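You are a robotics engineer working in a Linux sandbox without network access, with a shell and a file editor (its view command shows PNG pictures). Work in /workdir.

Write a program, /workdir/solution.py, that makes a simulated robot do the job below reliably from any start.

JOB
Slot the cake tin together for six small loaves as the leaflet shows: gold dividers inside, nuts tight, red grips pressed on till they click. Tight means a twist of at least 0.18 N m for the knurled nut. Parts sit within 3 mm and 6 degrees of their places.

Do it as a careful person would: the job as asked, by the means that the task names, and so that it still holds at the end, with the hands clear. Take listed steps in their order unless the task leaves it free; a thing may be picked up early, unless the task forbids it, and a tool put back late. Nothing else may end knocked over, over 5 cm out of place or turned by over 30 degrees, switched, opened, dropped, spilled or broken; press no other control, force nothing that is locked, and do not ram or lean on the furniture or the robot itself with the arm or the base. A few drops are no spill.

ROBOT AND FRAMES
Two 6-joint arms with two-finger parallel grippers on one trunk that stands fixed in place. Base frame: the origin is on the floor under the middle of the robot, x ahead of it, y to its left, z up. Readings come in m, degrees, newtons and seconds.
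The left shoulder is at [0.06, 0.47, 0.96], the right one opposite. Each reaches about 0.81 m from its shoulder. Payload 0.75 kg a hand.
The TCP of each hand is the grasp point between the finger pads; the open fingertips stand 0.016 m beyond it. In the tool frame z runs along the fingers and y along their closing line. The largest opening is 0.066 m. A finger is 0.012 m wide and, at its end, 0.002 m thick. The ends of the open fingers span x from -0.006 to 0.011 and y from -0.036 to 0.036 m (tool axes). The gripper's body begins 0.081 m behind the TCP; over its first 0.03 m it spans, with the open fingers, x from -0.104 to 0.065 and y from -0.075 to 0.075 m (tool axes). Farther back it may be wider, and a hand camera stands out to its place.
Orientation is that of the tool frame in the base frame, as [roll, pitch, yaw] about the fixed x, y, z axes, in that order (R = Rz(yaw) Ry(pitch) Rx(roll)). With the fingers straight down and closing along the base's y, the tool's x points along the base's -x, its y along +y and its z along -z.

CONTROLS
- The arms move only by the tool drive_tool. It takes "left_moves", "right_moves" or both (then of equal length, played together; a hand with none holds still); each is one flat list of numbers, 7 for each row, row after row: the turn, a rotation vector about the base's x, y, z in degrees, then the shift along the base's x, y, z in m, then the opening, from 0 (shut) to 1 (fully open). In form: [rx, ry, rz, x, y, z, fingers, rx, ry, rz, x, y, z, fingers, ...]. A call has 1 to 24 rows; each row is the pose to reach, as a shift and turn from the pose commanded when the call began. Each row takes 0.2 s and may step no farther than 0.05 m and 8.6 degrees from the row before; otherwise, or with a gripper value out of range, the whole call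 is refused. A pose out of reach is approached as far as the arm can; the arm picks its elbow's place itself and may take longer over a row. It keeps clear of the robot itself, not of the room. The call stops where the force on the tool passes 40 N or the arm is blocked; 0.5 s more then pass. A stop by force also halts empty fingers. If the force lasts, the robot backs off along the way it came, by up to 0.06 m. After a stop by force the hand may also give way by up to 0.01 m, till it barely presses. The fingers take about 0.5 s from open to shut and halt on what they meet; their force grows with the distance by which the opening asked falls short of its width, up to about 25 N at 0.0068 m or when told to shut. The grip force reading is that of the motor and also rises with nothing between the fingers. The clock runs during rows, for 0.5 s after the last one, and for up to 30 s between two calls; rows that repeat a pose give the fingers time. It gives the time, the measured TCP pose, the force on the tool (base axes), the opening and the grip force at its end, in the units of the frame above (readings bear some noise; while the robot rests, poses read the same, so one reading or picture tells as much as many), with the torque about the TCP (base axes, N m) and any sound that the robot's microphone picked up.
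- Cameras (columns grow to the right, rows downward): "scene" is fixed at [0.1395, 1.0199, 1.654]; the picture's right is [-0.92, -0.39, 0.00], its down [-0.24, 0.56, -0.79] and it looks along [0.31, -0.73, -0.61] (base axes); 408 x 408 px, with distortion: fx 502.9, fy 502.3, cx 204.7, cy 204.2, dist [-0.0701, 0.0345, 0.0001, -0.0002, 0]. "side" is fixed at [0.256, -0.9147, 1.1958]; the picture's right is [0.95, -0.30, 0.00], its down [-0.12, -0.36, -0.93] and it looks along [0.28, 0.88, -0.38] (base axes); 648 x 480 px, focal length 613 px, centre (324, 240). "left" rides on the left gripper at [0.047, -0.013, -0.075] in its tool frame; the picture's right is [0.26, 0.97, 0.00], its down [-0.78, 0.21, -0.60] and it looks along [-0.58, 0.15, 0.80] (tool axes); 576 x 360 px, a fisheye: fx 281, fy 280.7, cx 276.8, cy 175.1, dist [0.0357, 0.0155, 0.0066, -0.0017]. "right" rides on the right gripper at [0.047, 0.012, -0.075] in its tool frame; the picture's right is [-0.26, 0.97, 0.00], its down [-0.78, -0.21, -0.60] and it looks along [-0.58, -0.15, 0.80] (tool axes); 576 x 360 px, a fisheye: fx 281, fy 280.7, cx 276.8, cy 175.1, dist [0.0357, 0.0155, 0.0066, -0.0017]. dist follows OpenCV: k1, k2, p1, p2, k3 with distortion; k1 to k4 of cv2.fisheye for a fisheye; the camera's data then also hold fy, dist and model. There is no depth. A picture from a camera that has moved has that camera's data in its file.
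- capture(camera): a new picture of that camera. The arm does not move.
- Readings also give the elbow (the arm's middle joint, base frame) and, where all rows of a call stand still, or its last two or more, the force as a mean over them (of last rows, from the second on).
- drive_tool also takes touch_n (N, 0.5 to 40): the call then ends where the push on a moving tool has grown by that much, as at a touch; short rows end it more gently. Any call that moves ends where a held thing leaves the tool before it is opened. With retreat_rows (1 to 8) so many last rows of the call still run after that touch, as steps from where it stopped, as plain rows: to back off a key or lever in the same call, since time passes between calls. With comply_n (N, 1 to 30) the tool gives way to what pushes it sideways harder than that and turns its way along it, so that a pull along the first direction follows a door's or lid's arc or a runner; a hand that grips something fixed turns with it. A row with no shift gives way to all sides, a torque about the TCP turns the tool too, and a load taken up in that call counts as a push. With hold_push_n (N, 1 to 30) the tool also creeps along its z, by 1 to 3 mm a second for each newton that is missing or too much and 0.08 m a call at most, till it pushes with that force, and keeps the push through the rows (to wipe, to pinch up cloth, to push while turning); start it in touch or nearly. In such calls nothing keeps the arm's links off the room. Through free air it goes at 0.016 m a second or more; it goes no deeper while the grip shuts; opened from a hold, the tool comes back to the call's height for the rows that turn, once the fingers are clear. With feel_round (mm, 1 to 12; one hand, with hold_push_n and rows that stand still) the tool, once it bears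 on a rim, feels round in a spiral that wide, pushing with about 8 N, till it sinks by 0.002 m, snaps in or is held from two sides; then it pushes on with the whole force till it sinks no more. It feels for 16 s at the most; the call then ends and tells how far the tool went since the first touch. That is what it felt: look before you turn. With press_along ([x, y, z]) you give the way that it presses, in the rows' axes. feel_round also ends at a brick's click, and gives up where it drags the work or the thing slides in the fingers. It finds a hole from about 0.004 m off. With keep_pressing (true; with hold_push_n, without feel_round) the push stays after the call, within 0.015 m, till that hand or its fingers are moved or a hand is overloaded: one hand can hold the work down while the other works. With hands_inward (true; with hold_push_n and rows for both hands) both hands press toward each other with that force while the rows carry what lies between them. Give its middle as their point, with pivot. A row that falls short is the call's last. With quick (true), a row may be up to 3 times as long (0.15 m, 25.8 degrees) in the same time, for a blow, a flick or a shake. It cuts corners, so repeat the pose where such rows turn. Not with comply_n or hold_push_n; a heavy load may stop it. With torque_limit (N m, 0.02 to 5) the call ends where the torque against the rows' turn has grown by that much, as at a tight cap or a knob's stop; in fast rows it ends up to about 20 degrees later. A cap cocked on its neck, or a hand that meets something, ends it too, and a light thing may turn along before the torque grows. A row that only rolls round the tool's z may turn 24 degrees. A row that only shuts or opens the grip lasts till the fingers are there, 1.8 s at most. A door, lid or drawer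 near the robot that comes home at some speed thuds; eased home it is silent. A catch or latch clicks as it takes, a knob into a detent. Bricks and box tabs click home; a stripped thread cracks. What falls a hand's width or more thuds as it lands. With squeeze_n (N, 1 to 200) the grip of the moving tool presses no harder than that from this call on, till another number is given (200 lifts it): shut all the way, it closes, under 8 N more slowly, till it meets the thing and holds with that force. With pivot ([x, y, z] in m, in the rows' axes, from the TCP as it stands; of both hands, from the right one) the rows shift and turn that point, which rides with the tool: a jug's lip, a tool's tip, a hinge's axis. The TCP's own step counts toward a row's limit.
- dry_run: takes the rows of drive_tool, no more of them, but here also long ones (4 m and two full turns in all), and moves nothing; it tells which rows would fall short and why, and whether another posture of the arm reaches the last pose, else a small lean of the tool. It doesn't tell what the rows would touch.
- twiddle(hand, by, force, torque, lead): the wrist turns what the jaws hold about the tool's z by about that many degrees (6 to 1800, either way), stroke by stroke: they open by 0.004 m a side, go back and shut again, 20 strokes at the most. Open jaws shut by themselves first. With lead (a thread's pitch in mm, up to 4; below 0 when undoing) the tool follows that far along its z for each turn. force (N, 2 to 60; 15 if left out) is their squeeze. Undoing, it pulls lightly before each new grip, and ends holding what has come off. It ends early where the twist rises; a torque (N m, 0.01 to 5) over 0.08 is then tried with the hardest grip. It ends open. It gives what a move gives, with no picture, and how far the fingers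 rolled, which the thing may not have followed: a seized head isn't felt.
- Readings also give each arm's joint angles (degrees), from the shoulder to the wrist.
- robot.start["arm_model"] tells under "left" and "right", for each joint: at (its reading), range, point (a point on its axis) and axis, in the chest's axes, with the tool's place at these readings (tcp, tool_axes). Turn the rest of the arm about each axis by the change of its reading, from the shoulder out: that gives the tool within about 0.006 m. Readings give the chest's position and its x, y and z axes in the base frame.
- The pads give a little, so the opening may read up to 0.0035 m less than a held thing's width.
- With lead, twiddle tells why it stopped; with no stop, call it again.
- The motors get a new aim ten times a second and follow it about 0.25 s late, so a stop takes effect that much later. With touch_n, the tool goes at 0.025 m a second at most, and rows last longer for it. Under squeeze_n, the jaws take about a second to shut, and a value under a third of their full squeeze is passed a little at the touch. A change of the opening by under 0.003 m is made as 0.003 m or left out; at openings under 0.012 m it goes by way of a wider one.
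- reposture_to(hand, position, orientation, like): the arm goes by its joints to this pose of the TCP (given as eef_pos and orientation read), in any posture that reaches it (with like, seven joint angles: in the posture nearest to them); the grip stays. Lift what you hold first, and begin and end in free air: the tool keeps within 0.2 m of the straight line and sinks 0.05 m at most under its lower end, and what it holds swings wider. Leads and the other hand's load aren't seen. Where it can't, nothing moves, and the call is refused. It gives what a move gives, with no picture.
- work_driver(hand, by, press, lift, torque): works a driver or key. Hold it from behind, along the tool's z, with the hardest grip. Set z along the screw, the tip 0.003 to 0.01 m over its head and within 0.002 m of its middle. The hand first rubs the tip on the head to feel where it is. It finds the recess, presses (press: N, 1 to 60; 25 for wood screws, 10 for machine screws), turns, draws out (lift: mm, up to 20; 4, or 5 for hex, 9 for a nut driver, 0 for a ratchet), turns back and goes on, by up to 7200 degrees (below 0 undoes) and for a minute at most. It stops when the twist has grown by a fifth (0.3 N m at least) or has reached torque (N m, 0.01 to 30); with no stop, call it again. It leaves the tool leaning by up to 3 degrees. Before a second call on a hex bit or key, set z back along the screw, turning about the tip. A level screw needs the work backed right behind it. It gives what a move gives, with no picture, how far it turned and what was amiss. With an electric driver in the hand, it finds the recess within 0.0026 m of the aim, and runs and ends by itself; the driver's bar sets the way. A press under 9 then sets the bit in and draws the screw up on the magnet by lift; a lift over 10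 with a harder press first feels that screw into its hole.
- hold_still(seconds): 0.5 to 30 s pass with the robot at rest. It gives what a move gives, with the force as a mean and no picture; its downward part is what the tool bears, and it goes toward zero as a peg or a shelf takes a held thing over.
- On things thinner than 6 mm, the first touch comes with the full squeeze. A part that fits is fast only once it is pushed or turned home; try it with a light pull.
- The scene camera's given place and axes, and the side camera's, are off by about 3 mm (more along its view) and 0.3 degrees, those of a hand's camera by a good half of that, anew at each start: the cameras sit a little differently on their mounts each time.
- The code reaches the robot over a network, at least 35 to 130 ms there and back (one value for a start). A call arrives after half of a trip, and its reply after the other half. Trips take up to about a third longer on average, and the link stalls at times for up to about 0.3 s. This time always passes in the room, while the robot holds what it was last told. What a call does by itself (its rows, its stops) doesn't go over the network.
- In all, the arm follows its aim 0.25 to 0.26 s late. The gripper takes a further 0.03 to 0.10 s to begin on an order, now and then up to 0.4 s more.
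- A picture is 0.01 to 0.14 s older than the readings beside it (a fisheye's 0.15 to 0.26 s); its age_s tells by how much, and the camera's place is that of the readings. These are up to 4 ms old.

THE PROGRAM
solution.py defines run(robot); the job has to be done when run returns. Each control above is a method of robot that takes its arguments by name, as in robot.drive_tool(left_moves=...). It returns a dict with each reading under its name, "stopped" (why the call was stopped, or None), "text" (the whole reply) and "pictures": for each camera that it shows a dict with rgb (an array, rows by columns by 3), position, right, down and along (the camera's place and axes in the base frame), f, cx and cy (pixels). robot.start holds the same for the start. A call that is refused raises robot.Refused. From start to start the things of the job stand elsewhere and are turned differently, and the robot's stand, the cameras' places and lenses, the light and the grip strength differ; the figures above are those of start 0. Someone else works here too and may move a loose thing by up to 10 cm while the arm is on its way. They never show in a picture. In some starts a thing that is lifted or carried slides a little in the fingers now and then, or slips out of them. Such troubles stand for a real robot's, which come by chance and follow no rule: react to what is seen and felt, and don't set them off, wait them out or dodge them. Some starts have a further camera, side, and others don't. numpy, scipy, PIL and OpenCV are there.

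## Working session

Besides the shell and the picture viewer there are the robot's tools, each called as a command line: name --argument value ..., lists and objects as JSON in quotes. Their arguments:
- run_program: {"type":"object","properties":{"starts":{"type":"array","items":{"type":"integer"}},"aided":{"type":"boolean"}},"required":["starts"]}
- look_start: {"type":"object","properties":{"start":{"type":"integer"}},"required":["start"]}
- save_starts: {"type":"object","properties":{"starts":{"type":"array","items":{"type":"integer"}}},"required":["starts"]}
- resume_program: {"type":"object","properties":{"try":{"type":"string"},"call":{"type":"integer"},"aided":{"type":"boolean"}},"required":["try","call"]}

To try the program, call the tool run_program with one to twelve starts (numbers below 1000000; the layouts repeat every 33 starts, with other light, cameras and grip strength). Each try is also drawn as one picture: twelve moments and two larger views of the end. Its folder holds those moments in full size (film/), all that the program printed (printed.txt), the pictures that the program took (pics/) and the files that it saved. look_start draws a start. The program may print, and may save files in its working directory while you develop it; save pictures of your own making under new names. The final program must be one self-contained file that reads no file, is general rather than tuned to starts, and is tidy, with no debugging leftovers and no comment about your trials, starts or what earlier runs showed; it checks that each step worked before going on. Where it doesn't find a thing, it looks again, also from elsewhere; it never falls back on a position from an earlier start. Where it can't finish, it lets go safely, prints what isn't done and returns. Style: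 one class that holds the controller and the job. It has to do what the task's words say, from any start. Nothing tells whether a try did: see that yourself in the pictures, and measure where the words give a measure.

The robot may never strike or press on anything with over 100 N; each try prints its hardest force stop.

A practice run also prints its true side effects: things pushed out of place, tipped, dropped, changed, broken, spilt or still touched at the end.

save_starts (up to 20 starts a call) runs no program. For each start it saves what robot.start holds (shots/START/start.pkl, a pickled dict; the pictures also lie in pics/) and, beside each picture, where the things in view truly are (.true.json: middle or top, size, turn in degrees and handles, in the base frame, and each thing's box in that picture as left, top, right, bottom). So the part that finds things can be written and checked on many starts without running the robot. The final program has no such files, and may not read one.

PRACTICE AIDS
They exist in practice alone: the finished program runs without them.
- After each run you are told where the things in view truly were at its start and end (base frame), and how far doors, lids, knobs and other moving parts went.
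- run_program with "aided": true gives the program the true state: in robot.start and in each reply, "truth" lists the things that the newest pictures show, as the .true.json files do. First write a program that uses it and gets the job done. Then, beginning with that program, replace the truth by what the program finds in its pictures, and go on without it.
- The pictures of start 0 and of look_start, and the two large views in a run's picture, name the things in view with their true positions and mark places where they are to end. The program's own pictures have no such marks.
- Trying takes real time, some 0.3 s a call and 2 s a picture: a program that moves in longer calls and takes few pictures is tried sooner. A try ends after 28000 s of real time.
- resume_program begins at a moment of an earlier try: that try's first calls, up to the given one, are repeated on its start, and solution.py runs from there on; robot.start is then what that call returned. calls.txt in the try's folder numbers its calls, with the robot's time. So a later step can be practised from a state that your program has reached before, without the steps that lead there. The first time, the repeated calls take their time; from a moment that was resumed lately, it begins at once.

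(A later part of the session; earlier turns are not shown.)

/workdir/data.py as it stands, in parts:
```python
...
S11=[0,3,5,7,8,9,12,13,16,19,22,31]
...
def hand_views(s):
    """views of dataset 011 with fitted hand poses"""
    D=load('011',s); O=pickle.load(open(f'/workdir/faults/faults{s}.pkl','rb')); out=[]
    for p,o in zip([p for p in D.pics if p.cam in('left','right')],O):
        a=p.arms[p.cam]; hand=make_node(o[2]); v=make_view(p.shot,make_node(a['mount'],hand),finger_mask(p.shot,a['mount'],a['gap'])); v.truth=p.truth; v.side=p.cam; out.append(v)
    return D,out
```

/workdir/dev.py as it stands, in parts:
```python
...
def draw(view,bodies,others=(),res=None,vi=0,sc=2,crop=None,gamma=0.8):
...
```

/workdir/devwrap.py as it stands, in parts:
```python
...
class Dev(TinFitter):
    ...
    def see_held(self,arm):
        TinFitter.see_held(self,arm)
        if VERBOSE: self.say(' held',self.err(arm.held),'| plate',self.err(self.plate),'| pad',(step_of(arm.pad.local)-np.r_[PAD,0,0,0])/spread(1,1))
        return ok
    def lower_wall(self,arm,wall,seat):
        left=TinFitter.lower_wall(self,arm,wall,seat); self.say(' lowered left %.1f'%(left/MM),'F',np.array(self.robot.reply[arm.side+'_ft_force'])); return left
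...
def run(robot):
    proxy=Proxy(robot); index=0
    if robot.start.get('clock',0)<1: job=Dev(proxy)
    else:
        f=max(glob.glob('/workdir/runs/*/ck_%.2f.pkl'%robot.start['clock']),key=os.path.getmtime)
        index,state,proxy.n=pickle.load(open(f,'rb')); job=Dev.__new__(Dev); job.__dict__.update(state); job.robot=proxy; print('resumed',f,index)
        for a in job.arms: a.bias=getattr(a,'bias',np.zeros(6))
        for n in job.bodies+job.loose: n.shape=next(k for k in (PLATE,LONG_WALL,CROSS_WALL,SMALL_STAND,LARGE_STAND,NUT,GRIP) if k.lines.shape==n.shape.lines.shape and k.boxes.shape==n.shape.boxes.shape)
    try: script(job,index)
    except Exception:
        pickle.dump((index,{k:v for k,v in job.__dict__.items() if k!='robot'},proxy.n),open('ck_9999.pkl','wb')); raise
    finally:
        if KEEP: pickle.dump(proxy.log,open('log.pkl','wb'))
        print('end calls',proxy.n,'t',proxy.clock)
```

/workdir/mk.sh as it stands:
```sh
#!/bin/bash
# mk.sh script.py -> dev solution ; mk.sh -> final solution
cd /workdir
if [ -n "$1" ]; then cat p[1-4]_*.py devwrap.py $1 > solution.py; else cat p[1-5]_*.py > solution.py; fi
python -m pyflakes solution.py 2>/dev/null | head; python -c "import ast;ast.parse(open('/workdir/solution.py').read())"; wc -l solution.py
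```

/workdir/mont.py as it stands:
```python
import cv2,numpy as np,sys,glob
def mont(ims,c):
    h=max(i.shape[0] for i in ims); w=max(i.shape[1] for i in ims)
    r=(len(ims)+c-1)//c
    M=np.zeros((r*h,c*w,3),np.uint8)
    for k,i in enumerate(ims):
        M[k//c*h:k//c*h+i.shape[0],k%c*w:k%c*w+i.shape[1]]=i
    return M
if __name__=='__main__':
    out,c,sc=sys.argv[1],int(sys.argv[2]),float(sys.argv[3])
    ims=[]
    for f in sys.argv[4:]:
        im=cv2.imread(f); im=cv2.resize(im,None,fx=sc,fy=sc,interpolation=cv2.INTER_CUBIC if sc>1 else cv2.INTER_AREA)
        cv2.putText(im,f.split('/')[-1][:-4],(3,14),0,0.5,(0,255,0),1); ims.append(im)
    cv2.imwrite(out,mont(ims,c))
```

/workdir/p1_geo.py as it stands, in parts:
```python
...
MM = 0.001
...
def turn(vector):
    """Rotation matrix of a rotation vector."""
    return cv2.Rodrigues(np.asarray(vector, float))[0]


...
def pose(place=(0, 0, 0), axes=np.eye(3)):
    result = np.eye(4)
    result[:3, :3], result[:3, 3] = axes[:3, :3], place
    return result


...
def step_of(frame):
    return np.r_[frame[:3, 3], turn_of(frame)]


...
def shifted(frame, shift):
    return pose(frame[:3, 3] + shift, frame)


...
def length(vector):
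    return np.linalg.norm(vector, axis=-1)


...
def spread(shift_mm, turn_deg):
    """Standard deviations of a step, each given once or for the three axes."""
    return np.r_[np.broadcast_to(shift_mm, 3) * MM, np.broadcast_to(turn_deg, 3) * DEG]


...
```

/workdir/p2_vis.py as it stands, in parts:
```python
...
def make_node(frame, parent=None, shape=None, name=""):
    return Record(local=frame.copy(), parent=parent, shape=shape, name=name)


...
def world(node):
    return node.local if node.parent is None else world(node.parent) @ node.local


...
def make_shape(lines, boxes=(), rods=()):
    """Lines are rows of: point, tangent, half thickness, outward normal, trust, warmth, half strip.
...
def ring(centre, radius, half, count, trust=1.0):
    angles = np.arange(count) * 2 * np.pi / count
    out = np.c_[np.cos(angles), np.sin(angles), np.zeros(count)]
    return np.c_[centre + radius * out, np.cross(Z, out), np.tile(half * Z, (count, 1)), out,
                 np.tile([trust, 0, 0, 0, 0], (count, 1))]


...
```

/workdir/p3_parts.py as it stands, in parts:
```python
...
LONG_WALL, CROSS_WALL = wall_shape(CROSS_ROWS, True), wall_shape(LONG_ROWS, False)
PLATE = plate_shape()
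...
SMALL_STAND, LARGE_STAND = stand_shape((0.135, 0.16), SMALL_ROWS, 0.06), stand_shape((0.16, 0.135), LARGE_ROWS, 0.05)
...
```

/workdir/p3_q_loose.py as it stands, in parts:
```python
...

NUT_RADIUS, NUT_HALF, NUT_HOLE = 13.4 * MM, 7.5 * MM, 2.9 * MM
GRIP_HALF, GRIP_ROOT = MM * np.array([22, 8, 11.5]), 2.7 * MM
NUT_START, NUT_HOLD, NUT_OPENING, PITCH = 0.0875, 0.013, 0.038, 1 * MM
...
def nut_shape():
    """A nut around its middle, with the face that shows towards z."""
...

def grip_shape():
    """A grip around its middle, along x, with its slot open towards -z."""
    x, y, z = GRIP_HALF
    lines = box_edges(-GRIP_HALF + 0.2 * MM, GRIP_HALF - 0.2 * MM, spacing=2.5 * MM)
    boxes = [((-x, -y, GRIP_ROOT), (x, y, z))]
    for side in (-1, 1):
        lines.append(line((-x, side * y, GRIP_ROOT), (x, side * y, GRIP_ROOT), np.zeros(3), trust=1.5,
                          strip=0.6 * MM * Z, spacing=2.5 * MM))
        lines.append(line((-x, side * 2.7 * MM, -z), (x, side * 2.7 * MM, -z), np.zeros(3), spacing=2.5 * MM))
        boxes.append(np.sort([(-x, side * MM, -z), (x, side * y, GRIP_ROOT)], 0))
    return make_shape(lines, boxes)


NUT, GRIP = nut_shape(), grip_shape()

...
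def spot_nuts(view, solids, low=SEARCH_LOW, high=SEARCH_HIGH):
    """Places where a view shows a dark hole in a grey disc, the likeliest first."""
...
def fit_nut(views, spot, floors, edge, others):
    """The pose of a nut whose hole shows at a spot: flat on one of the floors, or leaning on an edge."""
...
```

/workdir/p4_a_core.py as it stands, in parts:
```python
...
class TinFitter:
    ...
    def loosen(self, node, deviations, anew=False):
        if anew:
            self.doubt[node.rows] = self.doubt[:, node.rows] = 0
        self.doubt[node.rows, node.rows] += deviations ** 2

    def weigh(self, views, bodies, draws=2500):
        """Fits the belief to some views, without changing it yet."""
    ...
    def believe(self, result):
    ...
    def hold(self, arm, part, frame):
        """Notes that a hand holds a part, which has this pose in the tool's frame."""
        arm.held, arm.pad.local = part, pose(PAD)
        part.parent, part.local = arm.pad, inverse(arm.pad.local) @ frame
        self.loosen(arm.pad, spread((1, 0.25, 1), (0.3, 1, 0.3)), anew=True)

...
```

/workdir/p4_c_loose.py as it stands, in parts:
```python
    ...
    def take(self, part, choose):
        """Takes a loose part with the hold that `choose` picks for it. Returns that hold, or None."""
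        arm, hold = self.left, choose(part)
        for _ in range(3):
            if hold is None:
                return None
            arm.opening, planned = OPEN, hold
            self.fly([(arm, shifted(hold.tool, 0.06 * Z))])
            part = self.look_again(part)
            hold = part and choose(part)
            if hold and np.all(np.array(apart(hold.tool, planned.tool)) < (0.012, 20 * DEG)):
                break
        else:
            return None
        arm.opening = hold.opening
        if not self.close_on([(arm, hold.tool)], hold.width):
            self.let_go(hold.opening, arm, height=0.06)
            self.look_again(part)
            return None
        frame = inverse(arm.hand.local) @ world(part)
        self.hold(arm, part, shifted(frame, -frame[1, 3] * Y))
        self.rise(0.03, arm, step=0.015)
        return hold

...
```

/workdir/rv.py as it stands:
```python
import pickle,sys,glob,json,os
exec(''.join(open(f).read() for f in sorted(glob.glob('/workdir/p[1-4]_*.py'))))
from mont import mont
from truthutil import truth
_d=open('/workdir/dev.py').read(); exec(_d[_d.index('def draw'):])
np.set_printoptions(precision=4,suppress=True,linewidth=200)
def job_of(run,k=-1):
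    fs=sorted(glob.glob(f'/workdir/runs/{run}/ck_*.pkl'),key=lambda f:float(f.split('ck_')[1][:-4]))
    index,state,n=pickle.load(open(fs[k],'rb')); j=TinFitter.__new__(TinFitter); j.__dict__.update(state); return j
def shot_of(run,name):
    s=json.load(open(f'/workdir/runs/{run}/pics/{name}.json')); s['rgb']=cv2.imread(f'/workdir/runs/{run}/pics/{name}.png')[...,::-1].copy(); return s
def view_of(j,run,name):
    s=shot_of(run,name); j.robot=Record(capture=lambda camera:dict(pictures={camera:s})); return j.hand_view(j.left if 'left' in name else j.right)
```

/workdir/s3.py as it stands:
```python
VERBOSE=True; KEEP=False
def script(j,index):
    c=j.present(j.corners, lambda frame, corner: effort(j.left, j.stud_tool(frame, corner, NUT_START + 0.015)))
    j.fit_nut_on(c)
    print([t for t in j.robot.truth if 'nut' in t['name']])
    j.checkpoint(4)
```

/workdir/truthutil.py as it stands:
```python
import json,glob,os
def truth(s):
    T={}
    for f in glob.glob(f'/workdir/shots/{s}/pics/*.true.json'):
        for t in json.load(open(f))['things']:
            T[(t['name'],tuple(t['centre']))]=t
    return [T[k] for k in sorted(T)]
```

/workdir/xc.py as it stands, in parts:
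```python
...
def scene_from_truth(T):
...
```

```bash
cd /workdir && ls runs/017_start0 runs/017_start0/pics | head -40; cat runs/017_start0/printed.txt | tail -30; sed -n '/def draw/,$p' dev.py; cat mock.py
```

```text
runs/017_start0:
calls.txt
film
film.png
pics
printed.txt
solution.py

runs/017_start0/pics:
404_left.json
404_left.png
414_left.json
414_left.png
415_right.json
415_right.png
resumed /workdir/runs/015_start0/ck_470.00.pkl 3
   look 363 l 0.85 n104 strain 2.2 85 - - - - - - - - 89
 480s #369  close True [('l', '24.1', array([-0.6, -0. ,  0.4]))]
end calls 374 t 491.1
Traceback (most recent call last):
  File "solution.py", line 2175, in run
    try: script(job,index)
         ~~~~~~^^^^^^^^^^^
  File "solution.py", line 2182, in script
    j.fit_nut_on(c)
    ~~~~~~~~~~~~^^^
  File "solution.py", line 2005, in fit_nut_on
    if not self.set_nut(corner):
           ~~~~~~~~~~~~^^^^^^^^
  File "solution.py", line 1960, in set_nut
    self.see_held(arm)
    ~~~~~~~~~~~~~^^^^^
  File "solution.py", line 2145, in see_held
    TinFitter.see_held(self,arm)
    ~~~~~~~~~~~~~~~~~~^^^^^^^^^^
  File "solution.py", line 1877, in see_held
    raise RuntimeError(f"can't see the {arm.held.name} in the hand")
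RuntimeError: can't see the nut in the hand
def draw(view,bodies,others=(),res=None,vi=0,sc=2,crop=None,gamma=0.8):
    im=(255*(view.shot['rgb'][...,::-1]/255.)**gamma).astype(np.uint8)
    im=cv2.resize(im,None,fx=sc,fy=sc,interpolation=cv2.INTER_CUBIC)
    S=edge_samples(view,bodies,[(world(b),b.shape.boxes) for b in list(bodies)+list(others)])
    def P(p): return tuple(int(round(v*16)) for v in ((p+0.5)*sc-0.5))
    if len(S.at):
      fr=pick_up(view.free,S.at[None])[0]
      for a,n,w,f in zip(S.at,S.normal,S.width,fr):
        if f<0.99: continue
        for s in (-.5,.5): cv2.circle(im,P(a+s*w*n),10,(0,255,0),-1,cv2.LINE_AA,4)
    if res is not None and res.seen is not None:
        m=(res.seen.view==vi)&(res.seen.quality<0.2)&res.seen.open[:,len(res.seen.shifts)//2]
        for a in res.seen.at[m]: cv2.circle(im,P(a),14,(255,0,255),-1,cv2.LINE_AA,4)
    if crop: im=im[int(crop[1]*sc):int(crop[3]*sc),int(crop[0]*sc):int(crop[2]*sc)]
    return im
def scene_from_truth(T):
    g=lambda n:[t for t in T if t['name']==n]
    p=g('tin floor plate')[0]; plate=make_node(flat(*p['centre'][:2],TABLE,p['yaw']*DEG),shape=PLATE,name='plate')
    m=g('middle divider')[0]; F=flat(*m['centre'][:2],TABLE,m['yaw']*DEG)@flat(0,-0.075,0)
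    small=make_node(F,shape=SMALL_STAND,name='small')
    cw=g('cross divider')+g('end wall'); c=np.mean([t['centre'] for t in cw],0)
    large=make_node(flat(c[0],c[1],TABLE,cw[0]['yaw']*DEG),shape=LARGE_STAND,name='large')
    walls=[make_node(flat(0,y,BOARD_THICK),small,LONG_WALL) for y in SMALL_ROWS]+[make_node(flat(0,y,BOARD_THICK),large,CROSS_WALL) for y in LARGE_ROWS]
    return plate,small,large,walls
def start(s): return pickle.load(open(f'/workdir/shots/{s}/start.pkl','rb'))
def read_pose(d,c): return pose(d[c+'_eef_pos'],rpy_axes(d[c+'_orientation']))
def given_mount(d,c): return inverse(read_pose(d,c))@camera_pose(d['pictures'][c])
def rectify(shot,cam,F,u,v,w,ur,vr,res=10,gamma=0.6,grid=5):
    """plane in frame F through point w, axes u, v (mm ranges)"""
    us=np.arange(ur[0],ur[1],1/res); vs=np.arange(vr[1],vr[0],-1/res)
    P=(us[None,:,None]*u+vs[:,None,None]*v+np.array(w))*MM
    px=project(shot,apply(inverse(cam)@F,P)).astype(np.float32)
    im=cv2.remap(shot['rgb'][...,::-1].copy(),px[...,0],px[...,1],cv2.INTER_CUBIC)
    im=(255*(im/255.)**gamma).astype(np.uint8)
    for a in range(int(np.ceil(ur[0]/grid))*grid,int(ur[1]),grid):
        if a%(2*grid)==0: cv2.putText(im,str(a),(int((a-ur[0])*res)-8,12),0,0.4,(0,255,255),1)
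        for b in range(int(np.ceil(vr[0]/grid))*grid,int(vr[1]),grid): cv2.circle(im,(int((a-ur[0])*res),int((vr[1]-b)*res)),1,(0,255,0),-1)
    for b in range(int(np.ceil(vr[0]/grid))*grid,int(vr[1]),grid):
        if b%(2*grid)==0: cv2.putText(im,str(b),(0,int((vr[1]-b)*res)+4),0,0.4,(0,255,255),1)
    return im
import pickle,sys,glob,traceback
exec(''.join(open(f).read() for f in sorted(glob.glob('/workdir/p[1-4]_*.py'))))
from truthutil import truth
np.set_printoptions(precision=3,suppress=True,linewidth=200)
time=Record(sleep=lambda s:0,time=__import__('time').time)
class Mock:
    """frozen: arms stay, real start pictures. Else kinematic."""
    def __init__(self,s,frozen):
        self.start=pickle.load(open(f'/workdir/shots/{s}/start.pkl','rb')); self.frozen=frozen; self.clock=0; self.n=0; self.watch=None
        self.geo={h:arm_geometry(self.start,h) for h in('left','right')}; self.cmd={}; self.q={}; self.gap={h:0.066 for h in self.geo}
        for h,a in self.geo.items():
            self.q[h]=backward(a,pose(self.start[h+'_eef_pos'],rpy_axes(self.start[h+'_orientation']))); self.cmd[h]=forward(a,self.q[h]-lag_model(a,self.q[h])[0])[0]
    def capture(self,camera): self.n+=1; return dict(pictures={camera:self.start['pictures'][camera]})
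    def drive_tool(self,**k):
        self.n+=1; r=dict(stopped=None,text='',sounds=[]); M={h:np.reshape(k.get(h+'_moves',[]),(-1,7)) for h in self.geo}; rows=max(map(len,M.values())); assert 0<rows<=24; S=dict(self.cmd)
        for i in range(rows):
          for h,a in self.geo.items():
            if len(M[h]):
                row=M[h][i]; s=S[h]; last=self.cmd[h]
                p=pose(s[:3,3]+row[3:6],turn(row[:3]*DEG)@s[:3,:3]); d,t=apart(p,last); rv=turn_of(inverse(last)@p)
                assert d<=0.05 and (t<=8.6*DEG or (t<=24*DEG and length(rv[:2])<1*DEG)) or self.frozen,(d,t/DEG); assert 0<=row[6]<=1
                self.cmd[h]=p; self.gap[h]=row[6]*OPEN
                if not self.frozen:
                    q=backward(a,p); sag,play=lag_model(a,q); self.q[h]=np.clip(self.q[h],q+sag-play,q+sag+play)
                    if self.watch: self.watch(h,forward(a,self.q[h])[0],self.q[h],self.gap[h])
        for h,a in self.geo.items():
            T=forward(a,self.q[h])[0]
            r[h+'_eef_pos']=T[:3,3]; r[h+'_orientation']=Rotation.from_matrix(T[:3,:3]).as_euler('xyz',degrees=True); r[h+'_finger_gap']=0.066 if self.frozen else self.gap[h]
            r[h+'_ft_force']=r[h+'_wrist_torque']=np.zeros(3)
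        self.clock+=0.2*rows+0.6; r['clock']=self.clock
        return r
```

```bash
cd /workdir && python -c "
import cv2,numpy as np
a=[cv2.resize(cv2.imread('runs/017_start0/pics/%s.png'%n),None,fx=1.6,fy=1.6,interpolation=cv2.INTER_CUBIC) for n in ('404_left','414_left','415_right')]
im=np.vstack([np.hstack(a[:2]),np.hstack([a[2],0*a[2]])]); cv2.imwrite('v/a.png',(255*(im/255.)**0.8).astype(np.uint8))"; ls runs/017_start0; tail -15 runs/017_start0/calls.txt | cut -c1-200
```

```text
calls.txt
film
film.png
pics
printed.txt
solution.py
360 468.5 s capture
361 470.0 s drive_tool
362 473.0 s drive_tool
363 473.3 s capture
364 475.1 s drive_tool
365 476.2 s drive_tool
366 477.5 s drive_tool
367 478.3 s drive_tool
368 479.1 s drive_tool
369 480.4 s drive_tool
370 481.6 s drive_tool
371 486.1 s drive_tool
372 491.1 s drive_tool
373 491.4 s capture
374 491.5 s capture
```

View /workdir/v/a.png

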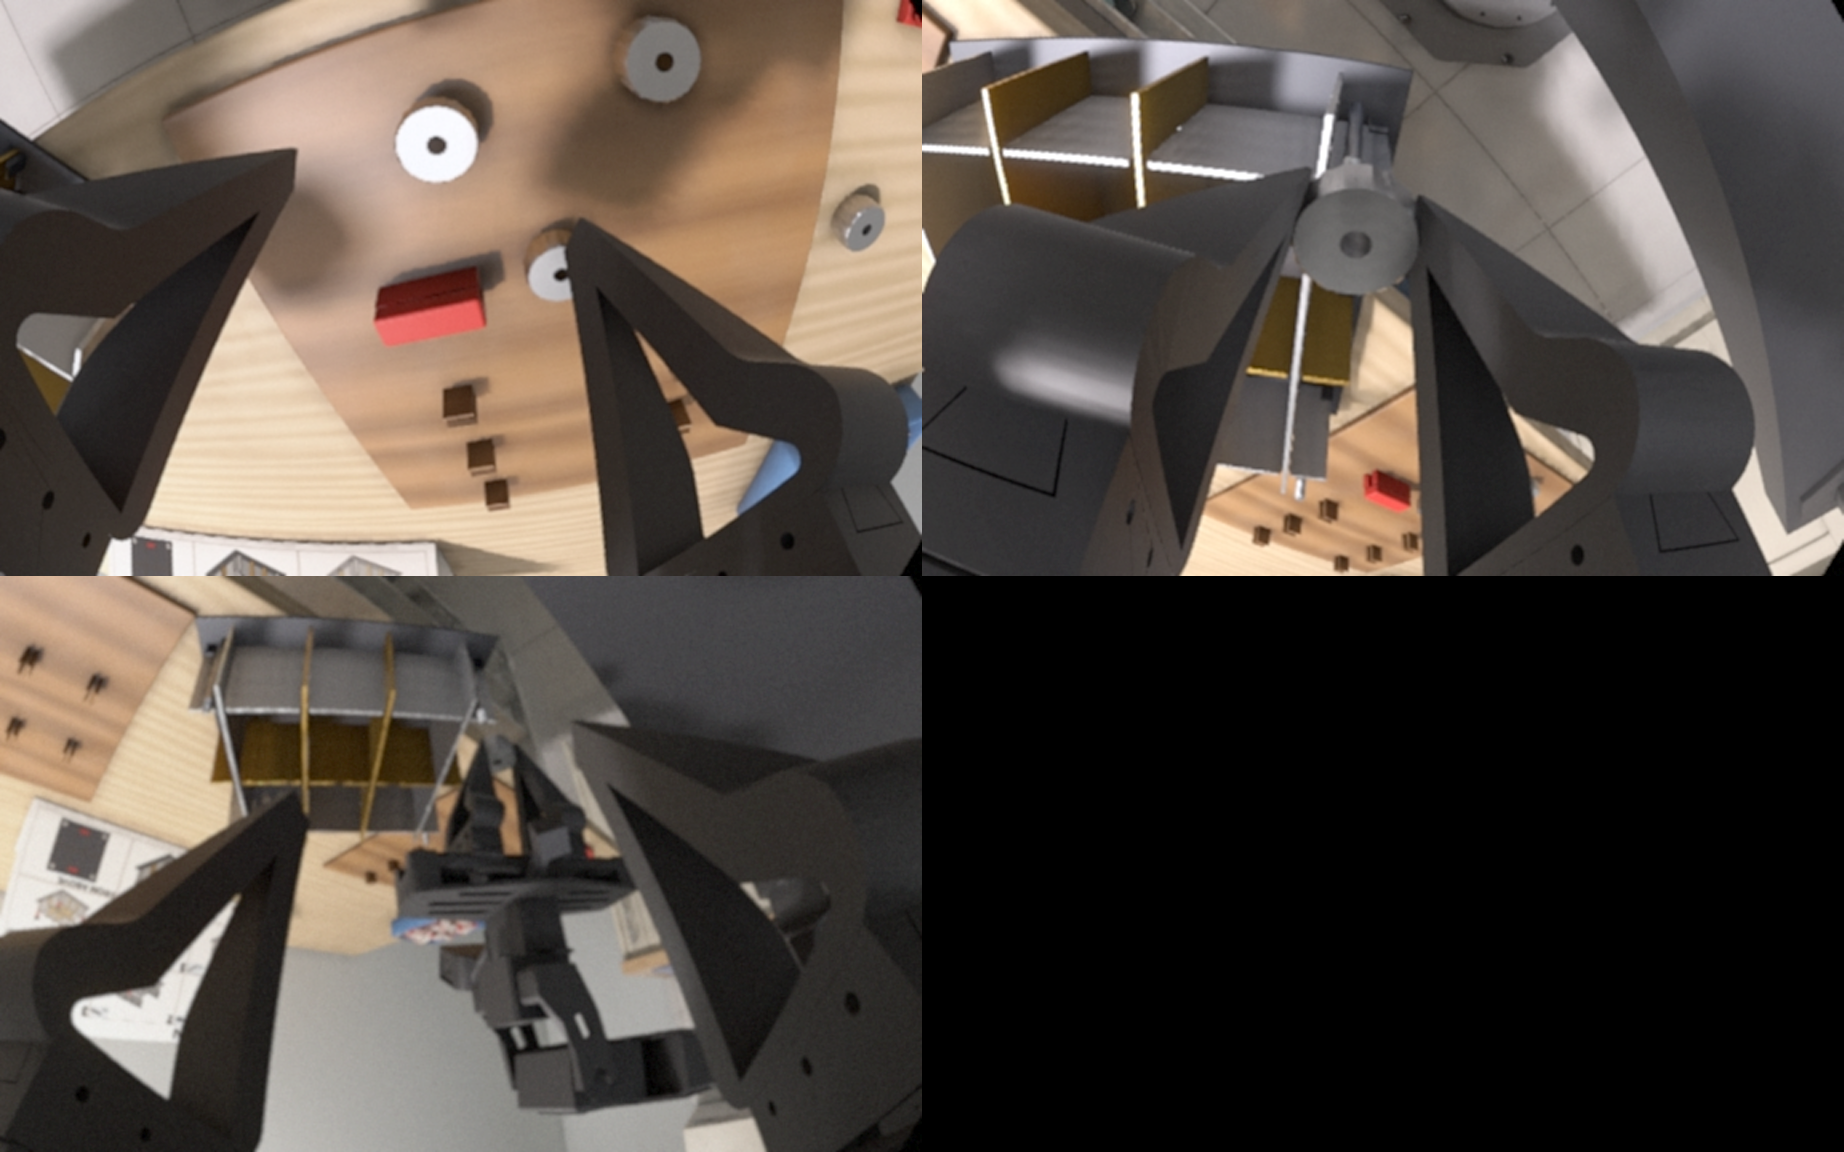

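```bash
cd /workdir && cat > t11.py <<'EOF'
exec(open('rv.py').read())
j=job_of('015_start0')
for a in j.arms: a.bias=np.zeros(6)
j.left.gap=0.0241; j.right.gap=0.066
def nut_shape2(tr=0.6):
    rim, hole = ring(NUT_HALF * Z, NUT_RADIUS, 0, 28,trust=tr), ring(NUT_HALF * Z, NUT_HOLE, 0, 16, trust=2)
    core = np.array([0.68 * NUT_RADIUS, 0.68 * NUT_RADIUS, NUT_HALF-0.3*MM])
    shape = make_shape([rim, hole], [(-core, core)])
    return shape
S=nut_shape2()
nut=make_node(np.eye(4),None,S,'nut'); j.loose.append(nut)
j.hold(j.left,nut,pose(NUT_HOLD*Z,turn(np.pi*X)))
vr=view_of(j,'017_start0','415_right'); vl=view_of(j,'017_start0','414_left'); vr=view_of(j,'017_start0','415_right')
j.loosen(j.left.pad, spread((0.7, 0, 0.7), (0, 0.7, 0)))
r=j.weigh([vl],[nut],1500); print(r.count,r.share,r.strain)
j.believe(r); print(step_of(j.left.pad.local)/spread(1,1), np.sqrt(np.diag(j.doubt)[j.left.pad.rows])/spread(1,1))
print(r.seen.quality.round(2), r.seen.offset.round(1), r.seen.trust.round(1), r.seen.open[:,10]*1)
im=draw(vl,[nut],res=r,sc=6,crop=(200,60,350,210))
cv2.imwrite('v/a.png',im)
EOF
python t11.py
```

```text
[41.] [0.5243] 1.8262465598034403
[ 1.5012  0.038   9.3866 -0.0008  0.2923 -0.0029] [0.5178 0.1392 0.7714 0.2976 1.0079 0.2996]
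[0.61 0.83 0.58 0.57 0.53 0.   0.   0.   0.   0.   0.21 0.65 0.85 0.91 0.84 0.65 0.33 0.34 0.1  0.   0.   0.   0.   0.   0.   0.   0.1  0.34 0.27 0.31 0.35 0.46 0.62 0.67 0.7  0.85 0.77 0.74 0.61
 0.57 0.55 0.42 0.3  0.18] [ 0.8  0.5  0.8  0.7  0.7 -5.3 -5.2 -5.1 -5.  -5.  -0.9  0.3  0.5  0.2  0.5  0.8  0.7 -0.7  0.8 -5.  -5.  -5.1 -5.2 -5.3 -5.4 -5.4  0.1  1.1 -1.5 -1.4 -1.4 -1.2 -0.9 -0.9 -0.7 -0.5 -0.6 -0.6 -0.8
 -0.9 -1.1 -1.3 -1.5 -1.8] [0.6 0.6 0.6 0.6 0.6 0.6 0.6 0.6 0.6 0.6 0.6 0.6 0.6 0.6 0.6 0.6 0.6 0.6 0.6 0.6 0.6 0.6 0.6 0.6 0.6 0.6 0.6 0.6 2.  2.  2.  2.  2.  2.  2.  2.  2.  2.  2.  2.  2.  2.  2.  2. ] [1 1 1 1 0 0 0 0 0 0 1 1 1 1 1 1 1 1 1 0 0 0 0 0 0 0 1 1 1 1 1 1 1 1 1 1 1 1 1 1 1 1 1 1]
```

View /workdir/v/a.png

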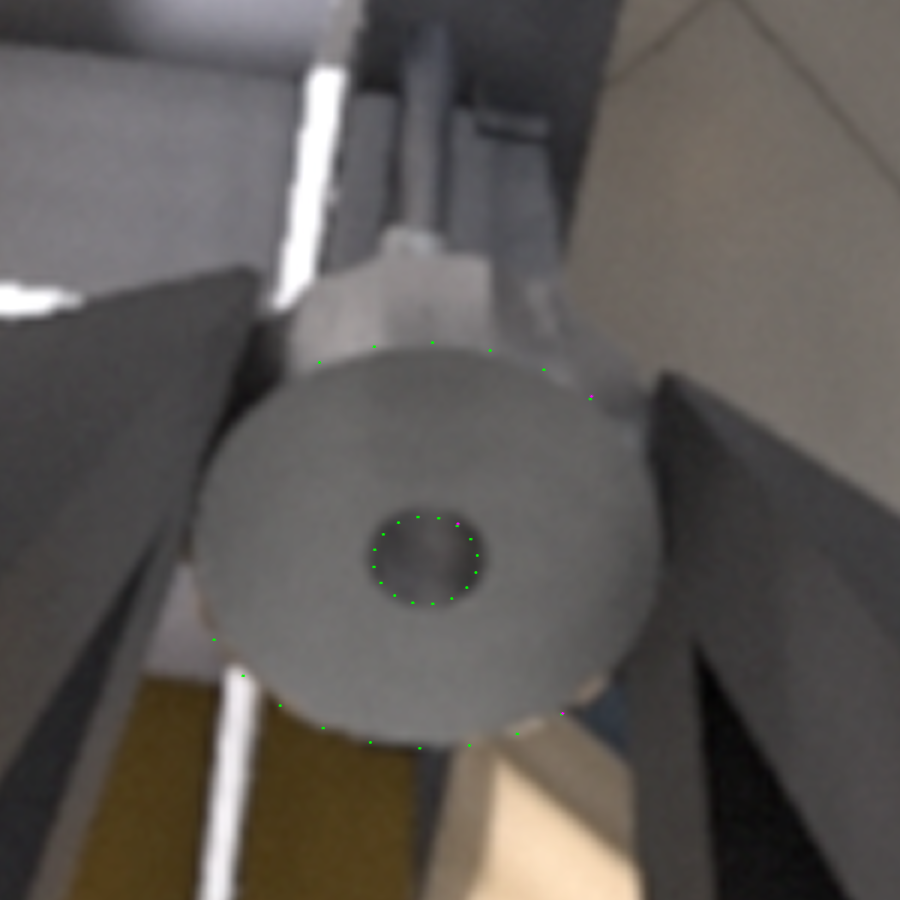

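```bash
cd /workdir && sed -i 's/ring(NUT_HALF \* Z, NUT_RADIUS, 0, 28,trust=tr), ring(NUT_HALF \* Z, NUT_HOLE, 0, 16, trust=2)/ring(NUT_HALF * Z, 13*MM, 0, 28,trust=tr), ring(NUT_HALF * Z, 3.25*MM, 0, 16, trust=1.5)/' t11.py && python t11.py; cat data.py; grep -n "def " t9.py t10.py t8.py | head -20; head -40 t8.py
```

```text
[33.6] [0.8276] 1.7637635052803975
[ 1.5724  0.0451  9.4537  0.016  -0.3913 -0.0034] [0.4726 0.1252 0.7286 0.2969 0.9813 0.2996]
[0.85 0.97 0.77 0.76 0.55 0.   0.   0.   0.   0.   0.15 0.6  0.84 0.68 0.88 0.87 0.48 0.48 0.12 0.   0.   0.   0.   0.   0.   0.   0.06 0.56 0.79 0.85 0.95 0.94 0.96 0.98 0.94 0.97 0.91 0.89 0.8
 0.9  0.99 0.98 0.97 0.87] [ 0.3  0.   0.2  0.  -0.3 -5.  -5.  -5.  -5.  -5.   1.3 -0.8 -0.6 -0.8 -0.4 -0.3 -0.2  0.9 -0.1 -5.  -5.  -5.  -5.  -5.  -5.  -5.  -0.7  0.5 -0.1 -0.1 -0.1  0.   0.1 -0.  -0.1  0.  -0.  -0.  -0.1
 -0.1 -0.  -0.1 -0.2 -0.3] [0.6 0.6 0.6 0.6 0.6 0.6 0.6 0.6 0.6 0.6 0.6 0.6 0.6 0.6 0.6 0.6 0.6 0.6 0.6 0.6 0.6 0.6 0.6 0.6 0.6 0.6 0.6 0.6 1.5 1.5 1.5 1.5 1.5 1.5 1.5 1.5 1.5 1.5 1.5 1.5 1.5 1.5 1.5 1.5] [1 1 1 1 1 0 0 0 0 0 1 1 1 1 1 1 1 1 1 0 0 0 0 0 0 0 1 1 1 1 1 1 1 1 1 1 1 1 1 1 1 1 1 1]
from dev import *
S11=[0,3,5,7,8,9,12,13,16,19,22,31]
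def load(run,s):
    L=pickle.load(open(f'/workdir/runs/{run}_start{s}/log.pkl','rb'))
    pics=[Record(cam=e[1],shot=e[2],arms=e[3],truth=e[4]) for e in L['log'] if e[0]=='pic']
    known=[e[1] for e in L['log'] if e[0]=='known']
    return Record(start=L['start'],pics=pics,known=known[0] if known else None,log=L['log'])
def hand_views(s):
    """views of dataset 011 with fitted hand poses"""
    D=load('011',s); O=pickle.load(open(f'/workdir/faults/faults{s}.pkl','rb')); out=[]
    for p,o in zip([p for p in D.pics if p.cam in('left','right')],O):
        a=p.arms[p.cam]; hand=make_node(o[2]); v=make_view(p.shot,make_node(a['mount'],hand),finger_mask(p.shot,a['mount'],a['gap'])); v.truth=p.truth; v.side=p.cam; out.append(v)
    return D,out
t9.py:5:    def sup(p):
t10.py:4:def pts(nodes): return np.vstack([apply(world(n),n.shape.points) for n in nodes])
t10.py:5:def holds(arm,seat,obst,offs):
from data import *
for s in S11:
    D,V=hand_views(s); plate,small,large,walls=scene_from_truth(truth(s)); bodies=[plate,small,large]+walls
    solids=[(world(b),b.shape.boxes) for b in walls]
    out=[]
    for v in V[:5]+V[5::3]:
        t0=time.time()
        nuts=np.array([t['centre'] for t in D.known if 'nut' in t['name']]); grips=np.array([t['centre'] for t in D.known if 'grip' in t['name']])
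        o=''
        for p in spot_nuts(v,solids):
            n=make_node(pose(p-NUT_HALF*Z),shape=NUT)
            r=fit([v],[n],[(n,spread((4,4,4),(12,12,0)))],walls,draws=600)
            d=length(nuts[:,:2]-n.local[:2,3]).min()/MM
            o+=' %s%.0f:%d'%('' if d<12 else '!',d,r.total*100)
        for g in spot_grips(v,solids):
            d=length(grips[:,:2]-g[:2,3]).min()/MM; o+=' %sG%.0f'%('' if d<15 else '!',d)
        out.append(o)
    print(s,' |'.join(out),'%.2fs'%(time.time()-t0))
```

```bash
cd /workdir && cat t9.py; head -12 dev.py
```

```text
from data import *
for s in S11[1:]:
    D,V=hand_views(s); plate,small,large,walls=scene_from_truth(truth(s)); bodies=[plate,small,large]+walls
    solids=[(world(b),b.shape.boxes) for b in walls]
    def sup(p):
        out=np.max(np.abs(apply(inverse(small.local),p)[:2])-(0.135,0.16))
        return [TABLE+BOARD_THICK]*int(out<0.002)+[TABLE]*int(out>0.009)
    items=sorted([t for t in D.known if t['name'] in('knurled nut','tin grip')],key=lambda t:-t['centre'][1])
    for i,t in enumerate(items):
        c=np.array(t['centre']); o='%2d %s t%3d'%(s,t['name'][-3:],t['tilt'])
        for vs in ([V[2]],[V[5+2*i]],[V[6+2*i]],V[5+2*i:7+2*i]):
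            t0=time.time()
            if 'grip' in t['name']:
                sp=spot_grips(vs[0],solids,c[:2]-0.06,c[:2]+0.06)
                if not sp: o+=' | none'+' '*28; continue
                r=fit_grip(vs,min(sp,key=lambda g:length(g[:2,3]-c[:2])),sup,walls); F=r.frame
                side=np.sign(F[:3,2]@turn(t['yaw']*DEG*Z)@-Y)
            else:
                sp=spot_nuts(vs[0],solids,c[:2]-0.04,c[:2]+0.04)
                if not sp: o+=' | none'+' '*28; continue
                r=fit_nut(vs,min(sp,key=lambda g:length(g[:2]-c[:2])),sup,walls); F=r.frame; r.lead=0; side=1
            d=(F[:3,3]-c)/MM
            o+=' | %.2f/%.2f %s d%4.1f z%4.1f t%4.0f'%(r.merit,r.lead,'F' if r.flat else 'T',length(d[:2]),d[2],side*angle_between(F[:3,2],Z)/DEG)
        if 'grip' in t['name'] or t['tilt'] or 'T' in o: print(o,'%.2f'%(time.time()-t0))
import pickle,sys,time,glob,os
for f in sorted(glob.glob('/workdir/p[1-3]_*.py')): exec(open(f).read())
from mont import mont
from truthutil import truth
np.set_printoptions(precision=4,suppress=True,linewidth=200)
def draw(view,bodies,others=(),res=None,vi=0,sc=2,crop=None,gamma=0.8):
    im=(255*(view.shot['rgb'][...,::-1]/255.)**gamma).astype(np.uint8)
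    im=cv2.resize(im,None,fx=sc,fy=sc,interpolation=cv2.INTER_CUBIC)
    S=edge_samples(view,bodies,[(world(b),b.shape.boxes) for b in list(bodies)+list(others)])
    def P(p): return tuple(int(round(v*16)) for v in ((p+0.5)*sc-0.5))
    if len(S.at):
      fr=pick_up(view.free,S.at[None])[0]
```

```bash
cd /workdir && cat > t12.py <<'EOF'
from data import *
import data,dev
def shape(R,H,nh,th):
    rim, hole = ring(NUT_HALF * Z, R*MM, 0, 28), ring(NUT_HALF * Z, H*MM, 0, nh, trust=th)
    rim[:, 13] = 1
    core = np.array([0.68 * R*MM, 0.68 * R*MM, NUT_HALF])
    s = make_shape([rim, hole], [(-core, core)]); return s
SH=[shape(13.4,2.9,10,.7),shape(13.0,3.25,12,1),shape(13.2,3.25,12,1)]
res=[[] for _ in SH]
for s in S11[1:9]:
    D,V=hand_views(s); plate,small,large,walls=scene_from_truth(truth(s))
    solids=[(world(b),b.shape.boxes) for b in walls]
    items=sorted([t for t in D.known if t['name'] in('knurled nut','tin grip')],key=lambda t:-t['centre'][1])
    for i,t in enumerate(items):
        if 'nut' not in t['name'] or t['tilt']>2: continue
        c=np.array(t['centre'])
        for v in V[5+2*i:7+2*i]:
            sp=spot_nuts(v,solids,c[:2]-0.04,c[:2]+0.04)
            if not sp: continue
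            for k,S in enumerate(SH):
                dev.NUT=S
                r=fit_nut([v],min(sp,key=lambda g:length(g[:2,3]-c[:2])),[c[2]-NUT_HALF],None,walls)
                res[k].append((r.merit,*(r.frame[:3,3]-c)/MM))
for r in res:
    r=np.array(r); print(len(r),np.percentile(r[:,0],(0,5,25,50,90)),np.median(r[:,1:],0),r[:,1:].std(0))
EOF
python t12.py
```

```text
52 [0.6903 0.7763 0.878  0.9066 0.9524] [-0.1686  0.1767 -0.3796] [0.6321 0.8407 0.3492]
52 [0.5418 0.6409 0.8198 0.8651 0.9409] [-0.395   0.3239  0.4262] [0.639  0.7768 0.2424]
52 [0.5888 0.7185 0.8499 0.9025 0.9451] [-0.262   0.2235 -0.0116] [0.6331 0.8058 0.3168]
```

```bash
cd /workdir && python - <<'EOF'
import re
s=open('p3_q_loose.py').read()
a=s.index('def nut_shape'); b=s.index('def grip_shape')
s=s[:a]+'''def nut_shape(on_wood):
    """A nut around its middle, with the face that shows towards z: seen from afar on the wood, or from close by."""
    if on_wood:
        rim, hole = ring(NUT_HALF * Z, NUT_RADIUS, 0, 28), ring(NUT_HALF * Z, 2.9 * MM, 0, 10, trust=0.7)
        rim[:, 13] = 1
    else:
        rim, hole = ring(NUT_HALF * Z, 13.1 * MM, 0, 28, trust=0.6), ring(NUT_HALF * Z, 3.25 * MM, 0, 16, trust=1.5)
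    core = np.array([0.68 * NUT_RADIUS, 0.68 * NUT_RADIUS, NUT_HALF])
    shape = make_shape([rim, hole], [(-core, core)])
    shape.points = np.vstack([rim[:, :3], rim[::2, :3] * (1, 1, -1)])
    return shape


'''+s[b:]
s=s.replace('NUT_RADIUS, NUT_HALF, NUT_HOLE = 13.4 * MM, 7.5 * MM, 2.9 * MM','NUT_RADIUS, NUT_HALF = 13.4 * MM, 7.5 * MM')
s=s.replace('NUT, GRIP = nut_shape(), grip_shape()','NUT, TAKEN_NUT, GRIP = nut_shape(True), nut_shape(False), grip_shape()')
open('p3_q_loose.py','w').write(s)
s=open('p4_c_loose.py').read()
s=s.replace('''        self.hold(arm, part, shifted(frame, -frame[1, 3] * Y))
''','''        self.hold(arm, part, shifted(frame, -frame[1, 3] * Y))
        part.shape = TAKEN_NUT if part.name == "nut" else part.shape
''')
open('p4_c_loose.py','w').write(s)
s=open('devwrap.py').read()
s=s.replace("        return ok\n    def lower_wall","    def lower_wall")
s=s.replace("for k in (PLATE,LONG_WALL,CROSS_WALL,SMALL_STAND,LARGE_STAND,NUT,GRIP)","for k in (PLATE,LONG_WALL,CROSS_WALL,SMALL_STAND,LARGE_STAND,NUT,TAKEN_NUT,GRIP)")
open('devwrap.py','w').write(s)
EOF
grep -n "NUT_HOLE" p*.py; sed -n '/def see_held/,+3p' devwrap.py; ./mk.sh s3.py
```

```text
    def see_held(self,arm):
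        TinFitter.see_held(self,arm)
        if VERBOSE: self.say(' held',self.err(arm.held),'| plate',self.err(self.plate),'| pad',(step_of(arm.pad.local)-np.r_[PAD,0,0,0])/spread(1,1))
    def lower_wall(self,arm,wall,seat):
2189 solution.py
```

resume_program --try "015_start0" --call 361 --aided true

```text
start 0: the program ran to its end; ended at 619 s after 83 calls; force stops 0; side effects: none; picture: runs/018_start0/film.png
truly, at the start (base frame, m): tin floor plate middle [0.54, -0.076, 0.782], turned -91.0 degrees; side wall middle [0.565, 0.23, 0.783], turned -90.0 degrees; side wall middle [0.675, 0.23, 0.783], turned -90.0 degrees; middle divider middle [0.62, 0.23, 0.783], turned -90.0 degrees; end wall middle [0.532, -0.271, 0.783], turned -1.0 degrees; end wall middle [0.529, -0.391, 0.783], turned -1.0 degrees; cross divider middle [0.531, -0.331, 0.783], turned -1.0 degrees; cross divider middle [0.528, -0.451, 0.783], turned -1.0 degrees; knurled nut middle [0.488, 0.23, 0.755], turned 71.0 degrees; knurled nut middle [0.477, 0.395, 0.747], turned 113.0 degrees; knurled nut middle [0.425, 0.197, 0.755], turned -90.0 degrees; knurled nut middle [0.438, 0.09, 0.754], turned -119.0 degrees; tin grip middle [0.372, 0.348, 0.752], turned -99.0 degrees; tin grip middle [0.493, 0.175, 0.759], turned -90.0 degrees; small wall stand middle [0.545, 0.23, 0.754], turned -90.0 degrees
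truly, at the end (base frame, m): tin floor plate middle [0.421, -0.077, 0.782], turned -59.0 degrees; side wall middle [0.344, -0.124, 0.779], turned -59.0 degrees; side wall middle [0.498, -0.032, 0.779], turned -59.0 degrees; middle divider middle [0.421, -0.078, 0.779], turned -59.0 degrees; end wall middle [0.468, -0.155, 0.779], turned 31.0 degrees; end wall middle [0.375, -0.001, 0.779], turned 31.0 degrees; cross divider middle [0.437, -0.104, 0.779], turned 31.0 degrees; cross divider middle [0.406, -0.052, 0.779], turned 31.0 degrees; knurled nut middle [0.457, 0.231, 0.755], turned 72.0 degrees; knurled nut middle [0.477, 0.395, 0.747], turned 113.0 degrees; knurled nut middle [0.286, -0.043, 0.821], turned -39.0 degrees; knurled nut middle [0.382, 0.275, 0.755], turned -6.0 degrees; tin grip middle [0.371, 0.428, 0.748], turned -99.0 degrees; tin grip middle [0.463, 0.176, 0.759], turned -89.0 degrees; small wall stand middle [0.514, 0.232, 0.754], turned -89.0 degrees; large wall stand middle [0.531, -0.39, 0.754], turned -90.0 degrees
resumed /workdir/runs/015_start0/ck_470.00.pkl 3
   look 363 l 0.86 n104 strain 2.2 86 - - - - - - - - 90
 480s #369  close True [('l', '24.1', array([-0.3,  0.5,  0.2]))]
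 491s #374  held [ 2.8  1.2 -0.7] y-86.3 t0 | plate [2.5 1.4 0. ] y-0.0 t0 | pad [-1.4  0.1 -0.9  0.  -0.6 -0. ]
 495s #379  held [ 2.5  1.4 -0.9] y-86.3 t0 | plate [2.5 1.4 0. ] y-0.0 t0 | pad [-1.3  0.2 -1.   0.  -0.8 -0. ]
 503s #385    run q6 163 tcp [267.2 -62.9 836.9] F [ 0.9 -0.9  6.7] M [16.  5.  3.] gap 24.5 10.6
 516s #392    run q6 162 tcp [266.3 -61.4 837.6] F [-0.1 -0.9  2.9] M [10. -3.  0.] gap 24.5 9.9
 529s #399    run q6 162 tcp [268.4 -61.2 838.3] F [ 2.  -4.5  0.8] M [14. -2.  0.] gap 24.5 9.4
 542s #406    run q6 162 tcp [269.6 -63.2 838. ] F [ 1.8 -7.3  1.7] M [18. -4.  0.] gap 24.5 9.1
 553s #410    run q6 163 tcp [269.4 -62.7 835.3] F [ 3.8 -9.8  3.9] M [18.  5.  0.] gap 24.5 9.8
 564s #414    run q6 162 tcp [269.8 -61.3 835.1] F [ 3.  -7.3  4.8] M [17.  8.  4.] gap 24.5 8.0
 578s #421    run q6 162 tcp [268.4 -62.9 833.2] F [ 3.2 -7.2  0.5] M [ 3.  0. 11.] gap 24.5 9.3
   [stop] 590s stopped in row 6 (left hand): the held thing left the tool; the commanded pose is now the measured o
 590s #428    run q6 -55 tcp [252.7 -66.3 835.6] F [ 0.1 -2.8 -0.1] M [5. 9. 1.] gap 0.0 0.0
   [stop] 601s stopped in row 12 (left hand): the held thing left the tool; the commanded pose is now the measured 
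 601s #435    tight q6 -119 tcp [275.7 -56.2 833.9] F [ 1.5 -3.   1.7] M [3. 0. 1.] gap 0.0 17.7
   look 439 lr 0.36 n809 strain 4.4 79 22 11 7 84 51 38 68 49 16 4
[{'name': 'knurled nut', 'centre': [0.457, 0.231, 0.755], 'size': [0.027, 0.027, 0.015], 'yaw': 72.0, 'tilt': 0, 'foot_top_z': [0.748, 0.763]}, {'name': 'knurled nut', 'centre': [0.477, 0.395, 0.747], 'size': [0.027, 0.027, 0.015], 'yaw': 113.0, 'tilt': 0, 'foot_top_z': [0.74, 0.755]}, {'name': 'knurled nut', 'centre': [0.286, -0.043, 0.821], 'size': [0.027, 0.027, 0.015], 'yaw': -39.0, 'tilt': 0, 'foot_top_z': [0.814, 0.829]}, {'name': 'knurled nut', 'centre': [0.382, 0.275, 0.755], 'size': [0.027, 0.027, 0.015], 'yaw': -6.0, 'tilt': 0, 'foot_top_z': [0.748, 0.763]}]
== checkpoint 4 call 444 t=619
end calls 444 t 618.9
```

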